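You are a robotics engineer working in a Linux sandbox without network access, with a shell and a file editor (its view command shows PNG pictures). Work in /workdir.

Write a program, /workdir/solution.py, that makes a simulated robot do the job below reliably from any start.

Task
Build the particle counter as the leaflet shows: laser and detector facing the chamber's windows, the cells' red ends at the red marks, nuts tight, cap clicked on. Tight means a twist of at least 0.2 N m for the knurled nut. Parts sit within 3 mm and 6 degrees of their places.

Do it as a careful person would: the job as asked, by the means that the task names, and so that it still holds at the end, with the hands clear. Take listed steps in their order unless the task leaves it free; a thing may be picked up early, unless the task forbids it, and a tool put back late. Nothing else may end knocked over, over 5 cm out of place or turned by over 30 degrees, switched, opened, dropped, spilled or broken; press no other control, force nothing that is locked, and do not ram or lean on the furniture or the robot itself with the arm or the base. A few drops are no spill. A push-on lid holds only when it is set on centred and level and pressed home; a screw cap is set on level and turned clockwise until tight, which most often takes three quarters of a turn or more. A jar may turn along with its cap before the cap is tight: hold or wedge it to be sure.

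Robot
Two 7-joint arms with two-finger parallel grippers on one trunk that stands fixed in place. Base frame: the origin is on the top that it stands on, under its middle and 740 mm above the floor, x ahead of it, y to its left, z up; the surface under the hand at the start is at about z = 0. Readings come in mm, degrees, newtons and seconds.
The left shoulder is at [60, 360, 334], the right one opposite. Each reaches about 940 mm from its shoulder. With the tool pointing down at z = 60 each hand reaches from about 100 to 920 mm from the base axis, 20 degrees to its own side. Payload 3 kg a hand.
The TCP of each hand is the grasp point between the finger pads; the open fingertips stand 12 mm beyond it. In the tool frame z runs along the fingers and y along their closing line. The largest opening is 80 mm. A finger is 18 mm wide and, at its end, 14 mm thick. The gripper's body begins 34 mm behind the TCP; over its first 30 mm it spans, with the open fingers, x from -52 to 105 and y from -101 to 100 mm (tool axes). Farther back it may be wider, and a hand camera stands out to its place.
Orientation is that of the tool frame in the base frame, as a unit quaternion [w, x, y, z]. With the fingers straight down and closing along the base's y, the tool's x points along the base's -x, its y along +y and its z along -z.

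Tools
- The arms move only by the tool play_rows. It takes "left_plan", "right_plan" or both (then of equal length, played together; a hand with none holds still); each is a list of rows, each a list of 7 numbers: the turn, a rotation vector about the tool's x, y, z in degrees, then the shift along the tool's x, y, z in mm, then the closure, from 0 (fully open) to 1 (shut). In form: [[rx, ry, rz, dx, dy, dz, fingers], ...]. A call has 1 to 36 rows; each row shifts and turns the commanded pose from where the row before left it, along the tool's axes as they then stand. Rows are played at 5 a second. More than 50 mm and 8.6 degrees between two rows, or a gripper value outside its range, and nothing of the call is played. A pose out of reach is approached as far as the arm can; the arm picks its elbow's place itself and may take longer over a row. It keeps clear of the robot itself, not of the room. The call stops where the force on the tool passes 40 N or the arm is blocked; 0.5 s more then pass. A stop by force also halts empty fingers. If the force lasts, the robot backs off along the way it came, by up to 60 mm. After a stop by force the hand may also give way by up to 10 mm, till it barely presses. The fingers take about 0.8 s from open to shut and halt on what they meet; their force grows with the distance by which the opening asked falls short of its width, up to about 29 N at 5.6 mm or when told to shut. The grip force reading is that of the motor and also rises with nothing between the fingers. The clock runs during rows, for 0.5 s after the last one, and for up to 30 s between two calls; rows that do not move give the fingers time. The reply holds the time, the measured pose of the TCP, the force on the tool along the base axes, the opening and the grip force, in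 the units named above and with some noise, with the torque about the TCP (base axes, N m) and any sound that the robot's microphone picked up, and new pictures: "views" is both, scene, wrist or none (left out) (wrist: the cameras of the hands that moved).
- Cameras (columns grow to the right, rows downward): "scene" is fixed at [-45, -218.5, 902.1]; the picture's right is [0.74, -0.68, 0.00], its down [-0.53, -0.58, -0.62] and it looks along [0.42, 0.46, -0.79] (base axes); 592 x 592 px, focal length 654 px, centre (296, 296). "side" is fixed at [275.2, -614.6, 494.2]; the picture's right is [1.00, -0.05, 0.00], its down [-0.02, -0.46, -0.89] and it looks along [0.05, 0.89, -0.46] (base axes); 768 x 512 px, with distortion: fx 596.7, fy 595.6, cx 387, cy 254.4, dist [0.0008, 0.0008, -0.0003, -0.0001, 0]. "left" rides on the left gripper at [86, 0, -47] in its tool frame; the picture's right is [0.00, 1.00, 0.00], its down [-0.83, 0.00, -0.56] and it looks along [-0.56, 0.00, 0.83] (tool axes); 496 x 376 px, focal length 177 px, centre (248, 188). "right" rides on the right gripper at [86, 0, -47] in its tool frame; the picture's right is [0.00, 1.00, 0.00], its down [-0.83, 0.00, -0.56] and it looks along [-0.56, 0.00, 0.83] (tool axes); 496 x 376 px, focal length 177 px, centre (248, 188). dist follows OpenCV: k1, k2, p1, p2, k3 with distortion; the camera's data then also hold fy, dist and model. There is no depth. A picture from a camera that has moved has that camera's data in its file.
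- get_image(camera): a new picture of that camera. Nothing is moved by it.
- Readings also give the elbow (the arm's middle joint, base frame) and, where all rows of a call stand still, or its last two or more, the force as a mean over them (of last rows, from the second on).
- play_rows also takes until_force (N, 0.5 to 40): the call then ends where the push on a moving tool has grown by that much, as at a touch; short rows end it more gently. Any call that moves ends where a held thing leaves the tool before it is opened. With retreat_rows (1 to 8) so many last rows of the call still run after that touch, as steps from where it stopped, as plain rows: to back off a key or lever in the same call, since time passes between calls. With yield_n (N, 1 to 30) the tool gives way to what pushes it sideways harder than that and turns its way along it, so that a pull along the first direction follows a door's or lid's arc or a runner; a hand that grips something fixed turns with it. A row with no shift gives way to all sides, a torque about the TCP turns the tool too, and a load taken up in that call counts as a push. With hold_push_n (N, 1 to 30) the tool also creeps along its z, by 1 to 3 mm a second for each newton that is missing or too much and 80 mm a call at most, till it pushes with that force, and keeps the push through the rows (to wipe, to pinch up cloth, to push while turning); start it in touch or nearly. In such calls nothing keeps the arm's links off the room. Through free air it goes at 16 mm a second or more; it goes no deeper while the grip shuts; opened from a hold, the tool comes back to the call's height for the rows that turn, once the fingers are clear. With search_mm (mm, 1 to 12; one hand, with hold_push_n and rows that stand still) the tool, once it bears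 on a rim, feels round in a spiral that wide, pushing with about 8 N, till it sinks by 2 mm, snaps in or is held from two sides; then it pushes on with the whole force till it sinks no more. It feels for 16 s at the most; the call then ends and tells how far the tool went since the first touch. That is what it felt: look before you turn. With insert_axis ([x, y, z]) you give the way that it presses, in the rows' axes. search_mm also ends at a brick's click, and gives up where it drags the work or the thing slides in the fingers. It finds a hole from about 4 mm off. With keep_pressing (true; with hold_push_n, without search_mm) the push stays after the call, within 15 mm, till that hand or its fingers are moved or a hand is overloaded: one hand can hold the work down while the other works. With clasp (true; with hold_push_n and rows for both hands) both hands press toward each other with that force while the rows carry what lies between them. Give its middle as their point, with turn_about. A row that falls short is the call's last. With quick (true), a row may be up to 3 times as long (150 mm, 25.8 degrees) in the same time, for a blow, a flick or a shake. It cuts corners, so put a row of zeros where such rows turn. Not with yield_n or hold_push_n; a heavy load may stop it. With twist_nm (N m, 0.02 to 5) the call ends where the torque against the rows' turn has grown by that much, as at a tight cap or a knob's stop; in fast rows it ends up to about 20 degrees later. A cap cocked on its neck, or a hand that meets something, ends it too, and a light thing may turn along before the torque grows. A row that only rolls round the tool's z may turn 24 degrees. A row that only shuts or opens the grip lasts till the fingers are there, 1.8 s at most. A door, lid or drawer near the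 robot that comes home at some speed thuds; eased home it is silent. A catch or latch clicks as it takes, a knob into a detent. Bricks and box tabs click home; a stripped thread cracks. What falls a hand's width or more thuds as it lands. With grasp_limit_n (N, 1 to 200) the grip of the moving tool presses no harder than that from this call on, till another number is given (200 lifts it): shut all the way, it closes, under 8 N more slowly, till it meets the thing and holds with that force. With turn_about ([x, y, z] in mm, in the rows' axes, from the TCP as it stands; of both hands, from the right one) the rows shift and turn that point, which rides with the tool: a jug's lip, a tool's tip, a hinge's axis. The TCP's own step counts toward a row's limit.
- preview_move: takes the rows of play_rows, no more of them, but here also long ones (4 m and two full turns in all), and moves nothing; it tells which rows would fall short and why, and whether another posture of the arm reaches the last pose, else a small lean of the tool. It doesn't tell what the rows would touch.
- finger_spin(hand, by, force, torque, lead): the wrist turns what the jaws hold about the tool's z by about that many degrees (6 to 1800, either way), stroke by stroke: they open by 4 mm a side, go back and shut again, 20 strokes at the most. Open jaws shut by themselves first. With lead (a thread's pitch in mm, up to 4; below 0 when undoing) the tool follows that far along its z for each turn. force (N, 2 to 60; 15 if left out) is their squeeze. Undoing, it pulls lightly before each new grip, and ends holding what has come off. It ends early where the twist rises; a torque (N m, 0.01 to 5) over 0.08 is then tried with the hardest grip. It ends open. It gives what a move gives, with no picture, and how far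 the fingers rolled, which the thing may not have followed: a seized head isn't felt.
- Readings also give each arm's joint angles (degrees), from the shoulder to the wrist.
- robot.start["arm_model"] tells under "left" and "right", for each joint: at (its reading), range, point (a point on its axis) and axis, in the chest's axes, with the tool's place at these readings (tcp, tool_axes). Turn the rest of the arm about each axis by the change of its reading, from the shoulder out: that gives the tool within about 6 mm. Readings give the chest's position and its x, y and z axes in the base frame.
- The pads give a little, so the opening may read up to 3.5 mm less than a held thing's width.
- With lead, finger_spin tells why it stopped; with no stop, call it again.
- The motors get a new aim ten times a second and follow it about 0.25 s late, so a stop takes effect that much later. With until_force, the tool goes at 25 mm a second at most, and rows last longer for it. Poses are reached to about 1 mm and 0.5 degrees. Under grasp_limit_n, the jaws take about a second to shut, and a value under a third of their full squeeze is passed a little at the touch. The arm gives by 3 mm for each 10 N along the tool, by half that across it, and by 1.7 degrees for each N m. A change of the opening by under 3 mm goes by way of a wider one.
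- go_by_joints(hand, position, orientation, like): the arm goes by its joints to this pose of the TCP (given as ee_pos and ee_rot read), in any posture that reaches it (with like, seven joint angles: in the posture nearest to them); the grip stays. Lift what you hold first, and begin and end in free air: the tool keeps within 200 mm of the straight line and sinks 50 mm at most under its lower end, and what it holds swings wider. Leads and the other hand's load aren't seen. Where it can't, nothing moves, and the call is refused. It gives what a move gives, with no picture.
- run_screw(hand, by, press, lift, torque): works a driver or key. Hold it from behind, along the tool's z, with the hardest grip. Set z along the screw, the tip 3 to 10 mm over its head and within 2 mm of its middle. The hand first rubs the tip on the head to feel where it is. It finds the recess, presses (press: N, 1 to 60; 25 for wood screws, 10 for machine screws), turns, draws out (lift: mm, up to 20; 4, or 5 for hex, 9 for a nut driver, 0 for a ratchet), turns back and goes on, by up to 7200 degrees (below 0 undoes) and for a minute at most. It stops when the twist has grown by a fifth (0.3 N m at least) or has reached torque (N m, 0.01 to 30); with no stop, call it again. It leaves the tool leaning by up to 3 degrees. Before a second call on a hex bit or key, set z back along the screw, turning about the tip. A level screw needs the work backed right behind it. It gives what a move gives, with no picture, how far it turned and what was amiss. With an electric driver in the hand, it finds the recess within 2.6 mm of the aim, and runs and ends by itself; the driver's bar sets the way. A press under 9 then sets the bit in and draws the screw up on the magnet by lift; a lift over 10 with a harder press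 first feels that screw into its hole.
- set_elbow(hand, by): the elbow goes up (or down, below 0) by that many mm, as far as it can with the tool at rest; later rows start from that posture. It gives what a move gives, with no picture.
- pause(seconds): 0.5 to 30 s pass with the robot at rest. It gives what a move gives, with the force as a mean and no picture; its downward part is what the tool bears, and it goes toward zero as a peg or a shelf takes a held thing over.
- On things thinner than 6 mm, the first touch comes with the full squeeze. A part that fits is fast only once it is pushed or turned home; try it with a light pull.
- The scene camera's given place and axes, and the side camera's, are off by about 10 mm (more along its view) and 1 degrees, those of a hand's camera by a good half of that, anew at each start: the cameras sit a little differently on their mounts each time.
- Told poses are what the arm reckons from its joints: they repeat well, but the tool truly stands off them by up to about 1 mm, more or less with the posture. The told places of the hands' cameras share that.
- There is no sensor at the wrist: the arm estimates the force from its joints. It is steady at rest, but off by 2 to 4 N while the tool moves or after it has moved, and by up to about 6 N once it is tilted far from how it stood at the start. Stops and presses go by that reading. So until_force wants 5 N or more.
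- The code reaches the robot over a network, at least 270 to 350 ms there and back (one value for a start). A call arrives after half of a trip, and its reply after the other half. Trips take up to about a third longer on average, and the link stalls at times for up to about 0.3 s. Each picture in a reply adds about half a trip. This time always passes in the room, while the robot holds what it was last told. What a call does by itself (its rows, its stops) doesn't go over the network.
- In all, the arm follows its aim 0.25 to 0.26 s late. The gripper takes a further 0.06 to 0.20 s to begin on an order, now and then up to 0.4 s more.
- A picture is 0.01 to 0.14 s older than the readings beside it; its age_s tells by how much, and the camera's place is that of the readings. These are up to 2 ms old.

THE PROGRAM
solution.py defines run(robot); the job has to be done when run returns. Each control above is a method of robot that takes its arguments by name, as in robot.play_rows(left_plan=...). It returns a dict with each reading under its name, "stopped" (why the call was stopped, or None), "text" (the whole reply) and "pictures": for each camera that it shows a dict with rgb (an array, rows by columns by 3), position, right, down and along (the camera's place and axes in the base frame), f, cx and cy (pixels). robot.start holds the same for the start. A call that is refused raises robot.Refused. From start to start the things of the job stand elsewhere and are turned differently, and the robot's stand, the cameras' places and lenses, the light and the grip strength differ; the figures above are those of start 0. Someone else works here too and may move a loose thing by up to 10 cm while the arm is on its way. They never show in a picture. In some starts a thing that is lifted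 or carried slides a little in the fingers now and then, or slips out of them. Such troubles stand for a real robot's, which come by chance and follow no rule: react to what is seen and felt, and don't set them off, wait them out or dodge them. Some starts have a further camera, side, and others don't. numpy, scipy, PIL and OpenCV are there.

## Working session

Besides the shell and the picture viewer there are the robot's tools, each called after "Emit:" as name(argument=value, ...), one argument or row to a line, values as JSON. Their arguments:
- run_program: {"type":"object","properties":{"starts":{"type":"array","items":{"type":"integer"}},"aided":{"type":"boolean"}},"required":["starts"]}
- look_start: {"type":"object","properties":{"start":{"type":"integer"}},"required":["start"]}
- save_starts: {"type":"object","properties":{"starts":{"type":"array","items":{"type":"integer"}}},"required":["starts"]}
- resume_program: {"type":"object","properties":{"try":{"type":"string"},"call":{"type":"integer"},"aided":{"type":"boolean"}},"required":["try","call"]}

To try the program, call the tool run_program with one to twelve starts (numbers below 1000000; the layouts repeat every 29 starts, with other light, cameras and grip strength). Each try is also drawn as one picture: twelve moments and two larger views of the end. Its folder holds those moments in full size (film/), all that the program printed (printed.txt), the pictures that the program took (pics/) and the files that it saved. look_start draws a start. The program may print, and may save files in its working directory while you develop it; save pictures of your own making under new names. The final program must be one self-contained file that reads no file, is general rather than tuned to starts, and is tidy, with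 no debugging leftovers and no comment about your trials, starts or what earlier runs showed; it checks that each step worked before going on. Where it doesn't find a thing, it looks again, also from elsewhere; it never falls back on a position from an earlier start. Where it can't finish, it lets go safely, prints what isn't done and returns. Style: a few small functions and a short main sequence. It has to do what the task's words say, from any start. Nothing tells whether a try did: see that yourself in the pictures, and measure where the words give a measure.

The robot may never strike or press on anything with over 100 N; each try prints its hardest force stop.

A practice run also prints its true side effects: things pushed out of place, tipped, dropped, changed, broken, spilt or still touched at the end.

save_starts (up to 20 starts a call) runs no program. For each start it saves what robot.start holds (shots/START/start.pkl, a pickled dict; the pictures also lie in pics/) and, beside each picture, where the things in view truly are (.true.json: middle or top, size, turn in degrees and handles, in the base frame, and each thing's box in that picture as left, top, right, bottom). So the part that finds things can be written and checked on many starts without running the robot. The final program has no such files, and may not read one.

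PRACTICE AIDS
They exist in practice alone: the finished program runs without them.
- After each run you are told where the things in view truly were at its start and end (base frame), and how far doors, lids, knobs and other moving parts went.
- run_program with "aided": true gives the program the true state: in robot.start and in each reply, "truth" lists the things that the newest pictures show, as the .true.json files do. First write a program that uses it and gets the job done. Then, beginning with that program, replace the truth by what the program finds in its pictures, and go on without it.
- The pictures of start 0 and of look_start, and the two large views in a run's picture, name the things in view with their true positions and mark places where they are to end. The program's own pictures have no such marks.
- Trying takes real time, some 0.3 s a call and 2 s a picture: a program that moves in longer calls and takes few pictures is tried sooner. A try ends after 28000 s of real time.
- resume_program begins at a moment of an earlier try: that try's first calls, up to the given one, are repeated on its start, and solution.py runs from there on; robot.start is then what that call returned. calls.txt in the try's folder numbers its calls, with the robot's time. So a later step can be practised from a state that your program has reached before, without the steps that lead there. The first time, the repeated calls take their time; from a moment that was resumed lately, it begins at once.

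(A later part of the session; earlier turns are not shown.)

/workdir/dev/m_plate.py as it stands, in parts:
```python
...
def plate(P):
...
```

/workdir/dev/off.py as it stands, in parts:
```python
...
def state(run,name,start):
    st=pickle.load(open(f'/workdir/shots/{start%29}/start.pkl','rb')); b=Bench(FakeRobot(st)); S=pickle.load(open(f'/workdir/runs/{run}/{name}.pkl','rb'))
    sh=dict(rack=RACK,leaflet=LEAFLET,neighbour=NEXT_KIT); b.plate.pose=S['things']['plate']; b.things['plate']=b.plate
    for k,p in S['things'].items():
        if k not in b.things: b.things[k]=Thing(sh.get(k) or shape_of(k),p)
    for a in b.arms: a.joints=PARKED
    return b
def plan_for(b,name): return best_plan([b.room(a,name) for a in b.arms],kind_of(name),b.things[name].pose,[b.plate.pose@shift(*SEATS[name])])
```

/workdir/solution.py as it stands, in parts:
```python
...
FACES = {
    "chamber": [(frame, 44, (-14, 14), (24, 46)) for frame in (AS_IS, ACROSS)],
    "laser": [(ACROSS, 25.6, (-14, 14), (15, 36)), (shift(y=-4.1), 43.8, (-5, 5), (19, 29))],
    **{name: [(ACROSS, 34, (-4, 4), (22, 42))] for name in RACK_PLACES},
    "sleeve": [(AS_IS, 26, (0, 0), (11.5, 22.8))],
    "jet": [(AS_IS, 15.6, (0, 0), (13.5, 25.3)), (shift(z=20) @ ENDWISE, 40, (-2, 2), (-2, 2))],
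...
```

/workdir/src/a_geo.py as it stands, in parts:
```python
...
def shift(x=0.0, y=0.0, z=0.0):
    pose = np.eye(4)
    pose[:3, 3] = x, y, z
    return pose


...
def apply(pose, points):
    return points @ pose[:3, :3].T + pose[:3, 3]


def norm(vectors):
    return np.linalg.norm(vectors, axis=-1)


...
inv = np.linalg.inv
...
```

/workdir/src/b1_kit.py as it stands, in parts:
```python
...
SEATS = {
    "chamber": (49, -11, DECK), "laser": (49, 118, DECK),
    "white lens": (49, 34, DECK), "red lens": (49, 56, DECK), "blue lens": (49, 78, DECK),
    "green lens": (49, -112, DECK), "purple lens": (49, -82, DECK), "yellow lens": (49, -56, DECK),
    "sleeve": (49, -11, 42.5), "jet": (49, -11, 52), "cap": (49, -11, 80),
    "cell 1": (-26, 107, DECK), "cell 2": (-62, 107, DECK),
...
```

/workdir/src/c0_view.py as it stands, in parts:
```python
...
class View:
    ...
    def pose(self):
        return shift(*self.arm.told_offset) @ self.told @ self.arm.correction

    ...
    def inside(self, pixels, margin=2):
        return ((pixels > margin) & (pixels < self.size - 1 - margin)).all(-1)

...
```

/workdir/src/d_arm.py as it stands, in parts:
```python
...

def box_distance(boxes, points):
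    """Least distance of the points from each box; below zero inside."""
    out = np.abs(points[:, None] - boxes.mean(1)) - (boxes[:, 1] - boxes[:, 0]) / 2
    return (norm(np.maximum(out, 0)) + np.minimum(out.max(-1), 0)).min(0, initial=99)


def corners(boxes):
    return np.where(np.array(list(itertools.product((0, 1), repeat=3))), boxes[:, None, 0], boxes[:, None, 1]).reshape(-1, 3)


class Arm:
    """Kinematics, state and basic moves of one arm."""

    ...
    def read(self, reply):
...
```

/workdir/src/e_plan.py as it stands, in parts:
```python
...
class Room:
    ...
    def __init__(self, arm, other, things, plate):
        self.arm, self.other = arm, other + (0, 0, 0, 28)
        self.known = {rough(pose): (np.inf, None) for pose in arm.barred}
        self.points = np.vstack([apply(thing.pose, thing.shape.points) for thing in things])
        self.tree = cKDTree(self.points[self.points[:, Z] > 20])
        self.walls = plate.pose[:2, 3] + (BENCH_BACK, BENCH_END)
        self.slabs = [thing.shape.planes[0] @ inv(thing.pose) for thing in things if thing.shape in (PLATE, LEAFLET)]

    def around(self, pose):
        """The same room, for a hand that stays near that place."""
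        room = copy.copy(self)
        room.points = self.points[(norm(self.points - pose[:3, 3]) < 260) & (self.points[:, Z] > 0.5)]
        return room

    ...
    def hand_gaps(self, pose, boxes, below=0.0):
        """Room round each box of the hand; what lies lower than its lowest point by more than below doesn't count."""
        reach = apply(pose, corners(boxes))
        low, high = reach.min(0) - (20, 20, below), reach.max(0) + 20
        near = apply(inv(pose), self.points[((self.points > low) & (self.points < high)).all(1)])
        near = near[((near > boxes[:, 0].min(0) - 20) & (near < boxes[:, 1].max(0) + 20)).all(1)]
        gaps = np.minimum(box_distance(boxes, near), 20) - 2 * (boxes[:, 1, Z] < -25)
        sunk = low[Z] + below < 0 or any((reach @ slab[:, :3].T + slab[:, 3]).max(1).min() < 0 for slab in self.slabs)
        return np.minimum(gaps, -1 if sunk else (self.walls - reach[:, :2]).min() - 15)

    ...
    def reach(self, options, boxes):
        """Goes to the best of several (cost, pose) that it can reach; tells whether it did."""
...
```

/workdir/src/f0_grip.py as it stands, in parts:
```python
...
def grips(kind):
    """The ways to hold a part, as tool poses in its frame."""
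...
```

```bash
cd /workdir; cat src/f0_grip.py src/g0_survey.py src/h_do.py
```

```text
# ---------------------------------------------------------------- grips
# Pairs of faces that the pads can hold: their middle, the part's axis that runs from one to the other,
# their distance, and their half extents across that axis.

FACES = {
    "chamber": [((0, 0, 23), axis, 44 + 2 * (axis == Z), 21, 21) for axis in (X, Y, Z)],
    "laser": [((0, 0, 18), X, 25.6, 17, 17), ((0, -4.1, 24), Y, 43.8, 5, 5), ((0, 0, 18), Z, 36, 12, 17)],
    **{name: [((0, 0, 21), X, 34, 4, 21), ((0, 0, 21), Z, 42, 17, 4)] for name in RACK_PLACES},
    "sleeve": [((0, 0, 17.1), Y, 26, 0, 5.6), ((0, 0, 11.4), Z, 22.8, 6, 6)],
    "jet": [((0, 0, 19.4), Y, 15.6, 0, 5.9), ((0, 0, 20), Z, 40, 2, 2)],
    "cap": [((0, 0, 7), Y, 13.8, 0, 7)],
    "cell": [((0, 0, 9), X, 17.8, 12, 0), ((0, 0, 9), Y, 64, 5, 5)],
    "spacer": [((0, 0, 7), Y, 14.8, 0, 7)],
    "capsule": [((0, 0, 30), Y, 24.3, 0, 13), ((0, 0, 27.5), Z, 55, 2, 2)],
    "pump": [((0, 0, 13), X, 43.7, 11, 13), ((0, 0, 13), Y, 23.7, 16, 13), ((9.2, 0, 22), Z, 43.8, 8, 8)],
    "board": [((9, 0, 6.6), Y, 33.8, 10.7, 5.1)],
    "nut": [((0, 0, 10), Y, 26.7, 0, 4), ((0, 0, 7), Z, 14.1, 6, 6)],
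}

Grip = collections.namedtuple("Grip", "cost pose width")
Stop = collections.namedtuple("Stop", "cost pose opening joints")
Plan = collections.namedtuple("Plan", "cost arm grip start end")


def grips_on(middle, axis, width, *extents):
    """Grips on a pair of faces from all round: the best for each depth, as far as the pads still hold."""
    frame = shift(*middle) @ (turn(Z, 90), np.eye(4), turn(X, 90))[axis]
    points = np.array([(u, 0, z) for u, z in itertools.product(*(np.linspace(-e, e, 11) for e in extents))])
    offsets = np.array([[shift(aside, 0, -back) for aside in (0, -3, 3, -6, 6)] for back in np.arange(0, 33, 1.5)])
    poses = (turn(Y, np.arange(0, 360, 15)) @ DOWN)[:, None, None] @ offsets
    u, _, z = np.moveaxis((points - poses[..., None, :3, 3]) @ poses[..., :3, :3], -1, 0)
    held = (ndtr(8.5 - np.abs(u)) * ndtr(9 - np.abs(z - 2.5))).mean(-1)
    costs = 6 * (1 - held / held.max()) ** 2 + 0.05 * np.arange(5) + 0.002 * np.abs(offsets[..., Z, 3] + 12)
    useful = (held > 0.2 * held.max()) & (costs <= costs.min(-1, keepdims=True) + np.ptp(extents) * 0.1 * (np.arange(5) > 2))
    return [Grip(cost, frame @ pose, width) for cost, pose in zip(costs[useful], poses[useful])]


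@functools.lru_cache(None)
def grips(kind):
    """The ways to hold a part, as tool poses in its frame."""
    shape, found = SHAPES[kind], []
    for face in FACES[kind]:
        turned = inv(shift(*face[0])) @ shape.symmetries @ shift(*face[0])
        flips = HALF[:1 if (turned[:, face[1], face[1]] < -0.99).any() else 2]
        found += [grip._replace(pose=grip.pose @ flip) for grip in grips_on(*face) for flip in flips]
    return [grip for grip in found
            if box_distance(hand_boxes(grip.width + 3), apply(inv(grip.pose), shape.edge_points)).min() > 0.8]


def variants(shape, pose):
    """The poses that look like this one; a round part is first rolled about its axis till its x is level."""
    if len(shape.symmetries) <= 2:
        return pose @ shape.symmetries
    rolled = pose @ shape.symmetries[:360]
    return rolled[np.argmin(np.abs(rolled[:, Z, X]) - 0.02 * rolled[:, X, X])] @ shape.symmetries[::15]


def slant(poses):
    """How awkwardly tool poses lean."""
    usable = (poses[..., Z, Z] < -0.45) & (np.abs(poses[..., Z, Y]) < 0.3)
    return np.where(usable, (1 + poses[..., Z, Z]) * 9 + 12 * poses[..., Z, Y] ** 2, np.inf)


def stops(room, poses, width, most, limit):
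    """The tool poses at which the hand has room to come down and work its fingers, the cheapest first."""
    found, boxes = [], hand_boxes(width + 5, width)
    for cost, pose in zip(slant(poses), poses):
        if cost < limit:
            gaps = room.hand_gaps(shift(z=-1.2) @ pose, boxes)
            if gaps.min() > 0.3:
                cost += max(1 - gaps.min() / 7, 0) ** 2 * 3
                found.append(Stop(cost, pose, width + np.clip(2.5 + gaps[:6].min(), 5, most), None))
    return sorted(found, key=lambda stop: stop.cost)


def best_stop(room, options, limit):
    """The cheapest stop, counting the arm's posture over it and at it."""
    best = Stop(limit, None, None, None)
    for stop in options:
        if stop.cost < best.cost:
            strain, joints = room.working_posture(stop.pose)
            if stop.cost + strain < best.cost:
                best = stop._replace(cost=stop.cost + strain, joints=joints)
    return best


def best_plan(rooms, kind, start, goals, limit=25):
    """The arm, the grip and the tool poses that bring a part from its start to one of the goals."""
    starts, ends = variants(SHAPES[kind], start), np.vstack([variants(SHAPES[kind], goal) for goal in goals])
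    here, there = rooms[0].around(start), rooms[0].around(goals[0])
    ranked = [(grip.cost + slant(starts @ grip.pose).min() + slant(ends @ grip.pose).min(), grip) for grip in grips(kind)]
    best, enough = Plan(limit, None, None, None, None), limit
    for least, grip in sorted(ranked, key=lambda entry: entry[0]):
        if least > enough:
            break
        last = stops(there, ends @ grip.pose, grip.width, 12, best.cost - grip.cost)
        first = last and stops(here, starts @ grip.pose, grip.width, 20, best.cost - grip.cost - last[0].cost)
        for room in rooms if first else []:
            begin = best_stop(room, first, best.cost - grip.cost - last[0].cost)
            if begin.joints is not None:
                end = best_stop(room, last, best.cost - grip.cost - begin.cost)
                if end.joints is not None:
                    best = Plan(grip.cost + begin.cost + end.cost, room.arm, grip, begin, end)
                    enough = min(enough, (least + best.cost - 0.5) / 2)
    return best if best.arm else None


# ---------------------------------------------------------------- the bench

SEARCH_ORDER = ["board", "chamber", "pump", "nut 1", "nut 2", "rack", "laser", "sleeve", "stand", "tray", "cell 1", "cell 2",
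                "capsule", "spacer 1", "spacer 2", "cap", "jet"]


def shape_of(name):
    return {"rack": FULL_RACK, "stand": STAND, "tray": TRAY, **SHAPES}[name.rstrip(" 12")]


class Bench:
    """The two arms, and where everything stands."""

    def __init__(self, robot):
        self.arms = [Arm(robot, side) for side in ("left", "right")]
        self.plate, self.spare = Thing(PLATE, shift(370, 2000)), {}
        self.things = {"post": Thing(POST, np.eye(4)),
                       **{arm.side: Thing(ARM_FOOT, shift(*arm.shoulder[:2])) for arm in self.arms}}

    def others(self, *names):
        return [thing for name, thing in self.things.items() if name not in names]

    def room(self, arm, *without):
        """The arm's room while the other one is parked."""
        return Room(arm, self.arms[arm is self.arms[0]].links(PARKED)[1][0], self.others(*without), self.plate)

    def park(self, arm):
        if np.abs(arm.joints - PARKED).max() > 10:
            self.room(arm).travel(PARKED, arm.links(PARKED)[0][0], hand_boxes(arm.opening))

    def look(self, arm, options):
        """A list with the picture from the best of the (cost, pose) options; empty if none can be reached."""
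        self.park(self.arms[arm is self.arms[0]])
        return [arm.picture()] if self.room(arm).reach(options, hand_boxes(arm.opening)) else []

    def area(self):
        return (20, 640), (self.plate.pose[Y, 3] - 525, self.plate.pose[Y, 3] + 540)

    def overview(self):
        """Finds the base plate and the leaflet from high up."""
        views = []
        for arm, y in zip(self.arms, (200, -200)):
            views += self.look(arm, [(0, shift(400, y, 330) @ turn(Y, 15) @ DOWN)])
        self.plate.pose, score = find_plate(views)
        if score < 0.5:
            raise Trouble("the base plate was not found")
        self.things.update(plate=self.plate, neighbour=Thing(NEXT_KIT, self.plate.pose))
        self.things["leaflet"] = find_leaflet(views, self.plate, self.others())
        return views

    def calibrate(self, arm):
        """Looks at the base plate from all round, to learn the camera's mount and the arm's offset."""
        views, side = [], np.sign(arm.shoulder[Y])
        for y, z, yaw, lean in [(100, 170, 0, 0), (-100, 170, 0, 0), (0, 95, -80, 0), (0, 95, 0, 0), (0, 95, 80, 0),
                                (100, 130, -90, 40), (0, 95, -165, 0)]:
            views += self.look(arm, [((swing / 20) ** 2 + (nearer / 25) ** 2, self.plate.pose @ shift(-20, side * (y + nearer), z)
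                                      @ turn(Z, side * yaw + swing) @ turn(Y, lean) @ DOWN)
                                     for swing in range(-40, 41, 20) for nearer in range(0, 200, 25)])
        arm.align(views)
        pose = calibrate(arm, views, self.plate.pose)
        if not any(other.offset.any() for other in self.arms):
            self.plate.pose = shift(*pose[:2, 3]) @ turn(Z, step_of(pose)[5])
        arm.shift_frame(self.plate.pose[:3, 3] - pose[:3, 3])
        return views

    def sweep(self, arm):
        """Pictures of the arm's half of the bench."""
        views, side = [], np.sign(arm.shoulder[Y])
        for x, y, azimuth in [(470, 330, 0), (330, 400, -70), (170, 340, -150), (170, 110, -150), (170, 200, -70)]:
            point = (x, self.plate.pose[Y, 3] + side * y, 0)
            views += self.look(arm, viewpoints(arm, point, 270, side * azimuth, 75))
        return views

    def survey(self):
        views = self.overview()
        for arm in self.arms[::-1]:
            views += self.calibrate(arm) + self.sweep(arm)
        self.find_all(views)

    def find_all(self, views):
        self.things["leaflet"] = find_leaflet(views[:2], self.plate, self.others("leaflet"))
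        self.things["neighbour"].pose = self.plate.pose
        for name in SEARCH_ORDER:
            shape = shape_of(name)
            for view in views:
                view.expect(self.others())
            thing, *self.spare[name] = search(views, shape, self.others(), self.area(), name in ("jet", "capsule"))
            self.things[name] = thing
            if name == "rack":
                thing.shape = RACK
                self.things.update({lens: Thing(SHAPES[lens], thing.pose @ place) for lens, place in RACK_PLACES.items()})


# ---------------------------------------------------------------- handling

def kind_of(name):
    return name.rstrip(" 12")


def hover(bench, arm, stop, boxes, *without):
    """Brings the tool over the stop."""
    pose = shift(z=LIFT) @ stop.pose
    bench.park(bench.arms[arm is bench.arms[0]])
    if max(gap(arm.pose, pose)) < 12:
        arm.slide(pose)
    else:
        bench.room(arm, *without).travel(stop.joints, pose, boxes)


def confirm(bench, name, view):
    """Measures the thing anew where it was; tells whether it shows there."""
    thing, others = bench.things[name], bench.others(name)
    view.expect(others)
    found = polish([view], thing, others)
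    log(name, "seen", found.score, step_of(inv(thing.pose) @ thing.shape.nearest(found.pose, thing.pose)), view=view, thing=found)
    if found.score > 0.25:
        thing.pose = thing.shape.nearest(found.pose, thing.pose)
    return found.score > 0.25


def pick(bench, name, goals):
    """Takes the part; gives the plan and the part's pose in the hand."""
    thing = bench.things[name]
    for _ in range(4):
        plan = best_plan([bench.room(arm, name) for arm in bench.arms], kind_of(name), thing.pose, goals)
        if plan is None:
            raise Trouble("no grip for the " + name)
        arm, before = plan.arm, thing.pose
        hover(bench, arm, plan.start, hand_boxes(arm.opening))
        if not confirm(bench, name, arm.picture(plan.start.opening)):
            raise Trouble("lost the " + name)
        grasp = thing.pose @ inv(before) @ plan.start.pose
        if max(np.divide(gap(grasp, plan.start.pose), (3, 5))) < 1:
            break
    arm.slide(shift(z=15) @ grasp, 60, until_force=10)
    arm.slide(arm.corrected(grasp), 25, until_force=8)
    log(name, arm.side, "down", arm.reply["stopped"], step_of(inv(grasp) @ arm.pose))
    arm.open_to(0)
    log(name, "shut", arm.opening - plan.grip.width, step_of(inv(grasp) @ arm.pose), arm.force)
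    held = motion(step_of(inv(arm.pose) @ grasp) * (1, 0, 1, 0, 1, 0)) @ inv(plan.grip.pose)
    arm.slide(shift(z=LIFT) @ grasp, 60)
    return plan, held


def in_hand(bench, name, view, held):
    """The part's pose in the hand, as the picture shows it."""
    tool = view.pose @ inv(view.arm.mount)
    thing = Thing(bench.things[name].shape, tool @ held)
    fit([view], thing, bench.others(name), (1, 0.2, 1, 0.2, 3, 0.2), (5, 3, 2), tool)
    view.expect(bench.others(name))
    log(name, "in hand", support([view], thing, bench.others(name)), step_of(inv(tool) @ thing.pose @ inv(held)), view=view, thing=thing)
    return inv(tool) @ thing.pose


def place(bench, name, plan, held):
    arm, thing = plan.arm, bench.things[name]
    body = apply(held, thing.shape.corners)
    hover(bench, arm, plan.end, np.vstack([hand_boxes(plan.grip.width), [[body.min(0), body.max(0)]]]), name)
    view = arm.picture()
    in_hand(bench, name, view, held)
    plate = Thing(PLATE, bench.plate.pose)
    fit([view], plate, [*bench.others(name, "plate"), Thing(thing.shape, arm.pose @ held)], (1, 1, 1, 0.1, 0.1, 0.2), (2.5, 1.5))
    seat = plate.pose @ inv(bench.plate.pose) @ plan.end.pose @ inv(plan.grip.pose)
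    log(name, "seat", step_of(inv(plan.end.pose @ inv(plan.grip.pose)) @ seat))
    goal = seat @ inv(held)
    arm.slide(shift(z=30) @ goal, 60)
    arm.slide(arm.corrected(shift(z=-4) @ goal), 15, until_force=8)
    log(name, "put", arm.reply["stopped"], (arm.pose - goal)[:3, 3], arm.force)
    arm.open_to(plan.end.opening)
    arm.slide(shift(z=LIFT) @ goal, 80)
    thing.pose = plan.end.pose @ inv(plan.grip.pose)
    confirm(bench, name, arm.picture())
```

```bash
cd /workdir; cat dev/logger.py dev/main1.py dev/off.py dev/t13.py dev/t9.py; ls runs; nproc
```

```text
import pickle,time,traceback
np.set_printoptions(suppress=True,linewidth=200)
_LOG=[]; _T0=time.time()
def _fmt(a):
    if isinstance(a,(np.ndarray,list,tuple)) and len(a) and not isinstance(a[0],str): return '['+' '.join('%.1f'%x for x in np.ravel(a))+']'
    if isinstance(a,(float,np.floating)): return '%.2f'%a
    return str(a)[:60]
_BENCH=[]
def log(*a,view=None,thing=None):
    t=_BENCH[0].now() if _BENCH else 0
    line='%.0f '%t+' '.join(map(_fmt,a))
    with open('log.txt','a') as f: f.write(line+'\n')
    if view is not None: _LOG.append(dict(line=line,rgb=np.uint8(view.raw),pose=view.pose,mount=view.arm.mount,opening=view.opening,name=a[0],thing=None if thing is None else thing.pose,things={k:t.pose for k,t in _BENCH[0].things.items()}))
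_vi=View.__init__
def _init(self,arm,picture): _vi(self,arm,picture); self.raw=picture['rgb']
View.__init__=_init
Bench.now=lambda self:max(a.reply['t'] for a in self.arms)
_bi=Bench.__init__
def _binit(self,robot): _bi(self,robot); _BENCH[:]=[self]
Bench.__init__=_binit
def save_state(b,name):
    pickle.dump(dict(things={k:t.pose for k,t in b.things.items()},arms=[dict(offset=a.offset,told_offset=a.told_offset,told_mount=a.told_mount,correction=a.correction,closure=a.closure) for a in b.arms]),open(name,'wb'))
def load_state(b,name):
    S=pickle.load(open(name,'rb')); sh=dict(rack=RACK,leaflet=LEAFLET,neighbour=NEXT_KIT); b.plate.pose=S['things']['plate']; b.things['plate']=b.plate
    for k,p in S['things'].items():
        if k not in b.things: b.things[k]=Thing(sh.get(k) or shape_of(k),p)
    for a,d in zip(b.arms,S['arms']): a.__dict__.update(d); a.read(a.robot.start); a.aim=a.pose
def finish():
    pickle.dump(_LOG,open('log.pkl','wb')); print('real %.0f s, cpu %.0f s'%(time.time()-_T0,time.process_time()))

_sw=Arm.swing
def _swing(self,joints,pose):
    try: _sw(self,joints,pose)
    except self.robot.Refused as e: log('refused',self.side,self.joints.round(),joints.round(),pose[:3,3],str(e)[:60],str(e)[60:120],str(e)[120:180]); raise
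Arm.swing=_swing
def resumed(robot,path):
    robot.start['pictures']={h:robot.get_image(camera=h)['pictures'][h] for h in('left','right')}
    b=Bench(robot); load_state(b,'/workdir/runs/'+path+'.pkl'); return b
def run(robot):
    b=Bench(robot)
    try:
        b.survey(); save_state(b,'survey.pkl'); log('surveyed')
        for name in list(SEATS)[:18]:
            try:
                plan,held=pick(b,name,[b.plate.pose@shift(*SEATS[name])]); place(b,name,plan,held)
                save_state(b,name.replace(' ','')+'.pkl')
            except Trouble as e: log(name,'TROUBLE',e)
    except Exception: traceback.print_exc()
    finally: finish()
exec(open('/workdir/dev/lib.py').read())
for f in sorted(glob.glob('/workdir/src/[f-k]*.py')): exec(compile(open(f).read(),f,'exec'),globals())
class FakeRobot:
    def __init__(s,start): s.start=start
def offline(n):
    """Bench and views of a recorded survey"""
    F=pickle.load(open(f'/workdir/dev/{n}.pkl','rb')); b=Bench(FakeRobot(F['start'])); A={a.side:a for a in b.arms}; V=[]
    for d in F['D']:
        a=A[d['side']]; a.pose=d['pose']; a.opening=d['opening']; v=View(a,d['pic']); v.name=d['name']; v.raw=d['pic']['rgb']; V.append(v)
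    b.plate.pose,_=find_plate(V[:2]); first=True
    for a in b.arms[::-1]:
        W=[v for v in V if v.arm is a and v.name[:3]=='cal']; a.align(W); pose=calibrate(a,W,b.plate.pose)
        if first: b.plate.pose=shift(*pose[:2,3])@turn(Z,step_of(pose)[5]); first=False
        a.shift_frame(b.plate.pose[:3,3]-pose[:3,3]); a.joints=PARKED
    b.things.update(plate=b.plate,neighbour=Thing(NEXT_KIT,b.plate.pose))
    b.things['leaflet']=find_leaflet(V[:2],b.plate,b.others())
    return b,V,F['start']['truth']
def mosaic(V,y0,z=8,s=1.0):
    x,y=np.meshgrid(np.arange(680,-20,-s),np.arange(y0+600,y0-600,-s),indexing='ij'); P=np.stack([x,y,0*x+z],-1); best=np.full(x.shape,1e9); im=np.zeros(x.shape+(3,),'u1')
    for v in V:
        px=v.pixels(P); c,r=np.moveaxis(np.int32(px.clip(0,v.size-1)+.5),-1,0); d=norm(P-v.pose[:3,3]); q=d*(d/v.pose[2,3])**2
        ok=v.inside(px)&(v.tops[r,c]<900)&(q<best); im[ok]=sample(v.raw,px)[ok]; best[ok]=q[ok]
    return im
def with_things(n):
    b,V,tr=offline(n)
    for k,p in pickle.load(open(f'/workdir/dev/{n}_things.pkl','rb')).items():
        if k not in b.things: b.things[k]=Thing(RACK if k=='rack' else shape_of(k),p)
    return b,V,tr
class LogArm:
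    told_offset=np.zeros(3); correction=np.eye(4); pose=None
def logged(run):
    o=[]
    for e in pickle.load(open(f'/workdir/runs/{run}/log.pkl','rb')):
        a=LogArm(); a.mount=e['mount']; a.opening=e['opening']; P=e['pose']
        v=View(a,dict(rgb=e['rgb'],f=176.6,cx=248,cy=188,position=P[:3,3],right=P[:3,0],down=P[:3,1],along=P[:3,2])); v.raw=e['rgb']; v.name=' '.join(e['line'].split('[')[0].split())
        sh=dict(rack=RACK,leaflet=LEAFLET,neighbour=NEXT_KIT,plate=PLATE,post=POST,left=ARM_FOOT,right=ARM_FOOT)
        v.things={k:Thing(sh.get(k) or shape_of(k),p) for k,p in e['things'].items()}; v.part=e['name']
        v.thing=None if e['thing'] is None else Thing(v.things[e['name']].shape,e['thing']); v.others=[t for k,t in v.things.items() if k!=e['name']]; o.append(v)
    return o
def show(V,n=5,size=300,mm=None,gain=1.2): out([over(v,[v.thing],mm or v.thing.shape.radius*2.2+25,size,gain,v.others) for v in V],n)
def state(run,name,start):
    st=pickle.load(open(f'/workdir/shots/{start%29}/start.pkl','rb')); b=Bench(FakeRobot(st)); S=pickle.load(open(f'/workdir/runs/{run}/{name}.pkl','rb'))
    sh=dict(rack=RACK,leaflet=LEAFLET,neighbour=NEXT_KIT); b.plate.pose=S['things']['plate']; b.things['plate']=b.plate
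    for k,p in S['things'].items():
        if k not in b.things: b.things[k]=Thing(sh.get(k) or shape_of(k),p)
    for a in b.arms: a.joints=PARKED
    return b
def plan_for(b,name): return best_plan([b.room(a,name) for a in b.arms],kind_of(name),b.things[name].pose,[b.plate.pose@shift(*SEATS[name])])
exec(open('/workdir/dev/off.py').read())
for n in sys.argv[1:]:
    b,V,tr=with_things(n); o=[]; t0=time.time()
    for name,seat in SEATS.items():
        t=time.time(); goal=b.plate.pose@shift(*seat); kind=name.rstrip(' 12')
        p=best_plan([b.room(a,name) for a in b.arms],kind,b.things[name].pose,[goal])
        if p: o.append(f'{name[:4]} {p.arm.side[0]} {p.grip.cost:.1f}+{p.start.cost:.1f}+{p.end.cost:.1f} t{np.degrees(np.arccos(-p.grip.pose[2,2].clip(-1,1))):.0f} z{p.grip.pose[2,3]:.0f} m{p.start.opening-p.grip.width:.0f}/{p.end.opening-p.grip.width:.0f}'+(' %.0fs'%(time.time()-t) if time.time()-t>3 else ''))
        else: o.append(f'{name} NONE %.0fs'%(time.time()-t))
        b.things[name].pose=goal
    print(n,'%.0fs'%(time.time()-t0),' | '.join(o))
exec(open('/workdir/dev/off.py').read())
for n in sys.argv[1:]:
    b,V,tr=offline(n); t0=time.time(); TT=true_things(tr); txt=[]; ims=[]
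    b.find_all(V); pickle.dump({k:t.pose for k,t in b.things.items()},open(f"/workdir/dev/{n}_things.pkl","wb"))
    for name,th in b.things.items():
        if name in('post','left','right','plate','neighbour','leaflet'): continue
        e=[(norm(o.middle-th.middle),th.shape.angle_between(o.pose,th.pose)) for o in TT if o.name==name.rstrip(' 12')]
        if 'lens' in name: continue
        sp=getattr(th,'support',(0,0))
        far=[o.score for o in b.spare.get(name,[]) if norm(o.middle-th.middle)>15 and name[-1]!='1']
        txt.append(f'{name[:4]} {getattr(th,"score",0)*100:.0f}({max(far,default=0)*100:.0f})'+('' if abs(th.pose[2,2])>.9999 else ' T%.0f'%np.degrees(np.arccos(th.pose[2,2])))+(' e%.1f %.0f'%min(e) if e and (min(e)[0]>1.5 or min(e)[1]>4) else ''))
        ims.append(over(closest(V,th.middle,1)[0] if closest(V,th.middle,1) else nearest(V,th.middle,1)[0],[th],2.4*th.shape.radius+15,150,1.2,b.others(name)))
    print(n,'%.0fs'%(time.time()-t0),' | '.join(txt)); out(ims,10,n)
003_start0
004_start19
005_start13
006_start4
007_start20
007_start24
007_start28
007_start3
007_start8
007_start9
008_start3
009_start20
009_start24
009_start28
009_start8
009_start9
010_start9
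011_start13
011_start3
012_start1
012_start10
012_start17
012_start28
012_start8
013_start9
014_start9
015_start9
2
```

View /workdir/start0/pics/000_scene.png

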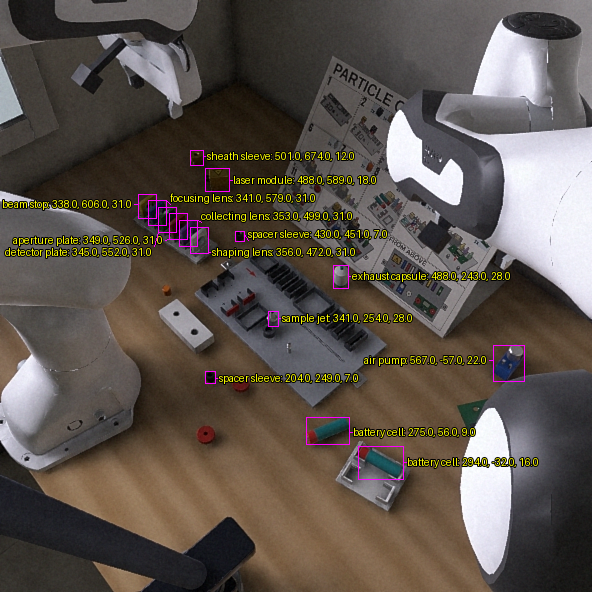

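```bash
cd /workdir; cat > dev/t14.py <<'E'
exec(open('/workdir/dev/off.py').read())
import cProfile,pstats
b=state('013_start9','survey',9)
print({k:len(grips(k)) for k in FACES})
pr=cProfile.Profile(); pr.enable()
for name,seat in SEATS.items():
    t=time.time(); p=plan_for(b,name); print(name,'%.1fs'%(time.time()-t),p and '%.1f'%p.cost,end=' | ',flush=True); b.things[name].pose=b.plate.pose@shift(*seat)
pr.disable(); pstats.Stats(pr).sort_stats('cumtime').print_stats(14)
E
timeout 280 python dev/t14.py 2>&1 | cut -c1-900 | tail -28
```

```text
{'chamber': 2088, 'laser': 3376, 'yellow lens': 2364, 'blue lens': 2364, 'green lens': 3192, 'red lens': 2364, 'purple lens': 2364, 'white lens': 2364, 'sleeve': 1030, 'jet': 934, 'cap': 520, 'cell': 1144, 'spacer': 520, 'capsule': 1150, 'pump': 3158, 'board': 370, 'nut': 1064}
chamber 0.7s 1.4 | laser 0.2s 0.9 | white lens 0.3s 0.7 | red lens 0.3s 0.8 | blue lens 0.9s 1.8 | green lens 0.2s 0.9 | purple lens 0.2s 0.8 | yellow lens 0.8s 1.8 | sleeve 1.2s 1.1 | jet 0.0s None | cap 2.2s 1.9 | cell 1 33.8s 5.4 | cell 2 35.4s 6.5 | spacer 1 13.5s 1.7 | spacer 2 19.8s 2.2 | capsule 2.8s 1.2 | pump 2.2s 2.3 | board 0.6s 3.1 | nut 1 4.8s 0.9 | nut 2 3.6s 0.9 |          3249944 function calls in 123.714 seconds

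   Ordered by: cumulative time
   List reduced from 148 to 14 due to restriction <14>

   ncalls  tottime  percall  cumtime  percall filename:lineno(function)
       20    0.007    0.000  123.715    6.186 <string>:48(plan_for)
       20    0.177    0.009  123.425    6.171 /workdir/src/f0_grip.py:87(best_plan)
    20740   11.068    0.001  115.583    0.006 /workdir/src/e_plan.py:30(hand_gaps)
     2836    0.300    0.000  115.268    0.041 /workdir/src/f0_grip.py:64(stops)
    20740   20.166    0.001   91.651    0.004 /workdir/src/d_arm.py:18(box_distance)
   384610   77.344    0.000   77.344    0.000 {method 'reduce' of 'numpy.ufunc' objects}
    88830    0.072    0.000   46.033    0.001 {method 'max' of 'numpy.ndarray' objects}
    26644    0.095    0.000   21.970    0.001 /workdir/src/a_geo.py:77(norm)
    42964    0.048    0.000    9.028    0.000 {method 'all' of 'numpy.ndarray' objects}
      812    0.007    0.000    7.320    0.009 /workdir/src/f0_grip.py:76(best_stop)
     3234    0.020    0.000    7.309    0.002 /workdir/src/e_plan.py:61(working_posture)
```

```bash
cd /workdir; python - <<'E'
import re
s=open('src/d_arm.py').read()
old=s[s.index('def box_distance'):s.index('def corners')]
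new='''def box_distance(boxes, points):
    """Least distance of the points (in columns) from each box; below zero inside."""
    low, high = np.float32(boxes).transpose(1, 2, 0)[..., None]
    return np.maximum(low - points[:, None], points[:, None] - high).max(0).min(1, initial=99)


def within(points, low, high):
    """Those of the points (in columns) that lie between two corners."""
    return points.compress(((points > np.float32(low)[:, None]) & (points < np.float32(high)[:, None])).all(0), 1)


'''
s=s.replace(old,new); open('src/d_arm.py','w').write(s)
s=open('src/e_plan.py').read()
s=s.replace('''        self.points = np.vstack([apply(thing.pose, thing.shape.points) for thing in things])
        self.tree = cKDTree(self.points[self.points[:, Z] > 20])
''','''        points = np.vstack([apply(thing.pose, thing.shape.points) for thing in things])
        self.points, self.tree = np.float32(points.T, order="C"), cKDTree(points[points[:, Z] > 20])
''')
s=s.replace('''room.points = self.points[(norm(self.points - pose[:3, 3]) < 260) & (self.points[:, Z] > 0.5)]''','''room.points = within(self.points, pose[:3, 3] - (220, 220, pose[Z, 3] - 0.5), pose[:3, 3] + 220)''')
old=s[s.index('        low, high = reach.min(0) - (20, 20, below)'):s.index('        return np.minimum(gaps, -1 if sunk')]
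new='''        near = within(self.points, reach.min(0) - (20, 20, below), reach.max(0) + 20)
        near = np.float32(pose[:3, :3].T) @ (near - np.float32(pose[:3, 3:]))
        near = within(near, boxes[:, 0].min(0) - 20, boxes[:, 1].max(0) + 20)
        gaps = np.minimum(box_distance(boxes, near), 20) - 2 * (boxes[:, 1, Z] < -25)
        sunk = reach[:, Z].min() < 0 or any((slab[:, :3] @ reach.T + slab[:, 3:]).max(0).min() < 0 for slab in self.slabs)
'''
s=s.replace(old,new); open('src/e_plan.py','w').write(s)
s=open('src/f0_grip.py').read()
s=s.replace("apply(inv(grip.pose), shape.edge_points)).min()","apply(inv(grip.pose), shape.edge_points).T).min()")
open('src/f0_grip.py','w').write(s)
E
grep -n "float32(points.T" src/e_plan.py; sed -i 's/np.float32(points.T, order="C")/np.array(points.T, np.float32, order="C")/' src/e_plan.py; timeout 280 python dev/t14.py 2>&1 | cut -c1-900 | tail -24|cut -c1-700
```

```text
17:        self.points, self.tree = np.float32(points.T, order="C"), cKDTree(points[points[:, Z] > 20])
{'chamber': 2088, 'laser': 3376, 'yellow lens': 2364, 'blue lens': 2364, 'green lens': 3192, 'red lens': 2364, 'purple lens': 2364, 'white lens': 2364, 'sleeve': 1030, 'jet': 934, 'cap': 520, 'cell': 1144, 'spacer': 520, 'capsule': 1150, 'pump': 3158, 'board': 370, 'nut': 1064}
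chamber 0.3s 1.4 | laser 0.2s 0.9 | white lens 0.2s 0.7 | red lens 0.2s 0.8 | blue lens 0.4s 1.9 | green lens 0.1s 0.9 | purple lens 0.2s 0.8 | yellow lens 0.3s 1.9 | sleeve 0.6s 1.1 | jet 0.0s None | cap 0.9s 1.9 | cell 1 1.2s 5.4 | cell 2 1.2s 6.5 | spacer 1 0.8s 1.7 | spacer 2 1.0s 2.2 | capsule 0.9s 1.2 | pump 0.2s 2.3 | board 0.1s 3.1 | nut 1 0.7s 0.9 | nut 2 0.7s 0.9 |          2534689 function calls in 10.216 seconds

   Ordered by: cumulative time
   List reduced from 147 to 14 due to restriction <14>

   ncalls  tottime  percall  cumtime  percall filename:lineno(function)
       20    0.003    0.000   10.216    0.511 <string>:48(plan_for)
       20    0.136    0.007    9.939    0.497 /workdir/src/f0_grip.py:87(best_plan)
      820    0.005    0.000    5.158    0.006 /workdir/src/f0_grip.py:76(best_stop)
     3226    0.014    0.000    5.150    0.002 /workdir/src/e_plan.py:61(working_posture)
     1466    0.039    0.000    4.955    0.003 /workdir/src/e_plan.py:50(posture)
     1394    3.472    0.002    4.159    0.003 /workdir/src/e_plan.py:40(arm_gaps)
     2847    0.068    0.000    4.058    0.001 /workdir/src/f0_grip.py:64(stops)
    20747    0.454    0.000    3.967    0.000 /workdir/src/e_plan.py:30(hand_gaps)
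    20747    1.181    0.000    1.617    0.000 /workdir/src/d_arm.py:18(box_distance)
    41534    0.432    0.000    1.166    0.000 /workdir/src/d_arm.py:24(within)
   363730    1.160    0.000    1.160    0.000 {method 'reduce' of 'numpy.ufunc' objects}
     1466    0.366    0.000    0.680    0.000 /workdir/src/d_arm.py:74(postures)
    41534    0.628    0.000    0.628    0.000 {method 'compress' of 'numpy.ndarray' objects}
   221775    0.072    0.000    0.534    0.000 {method 'min' of 'numpy.ndarray' objects}
```

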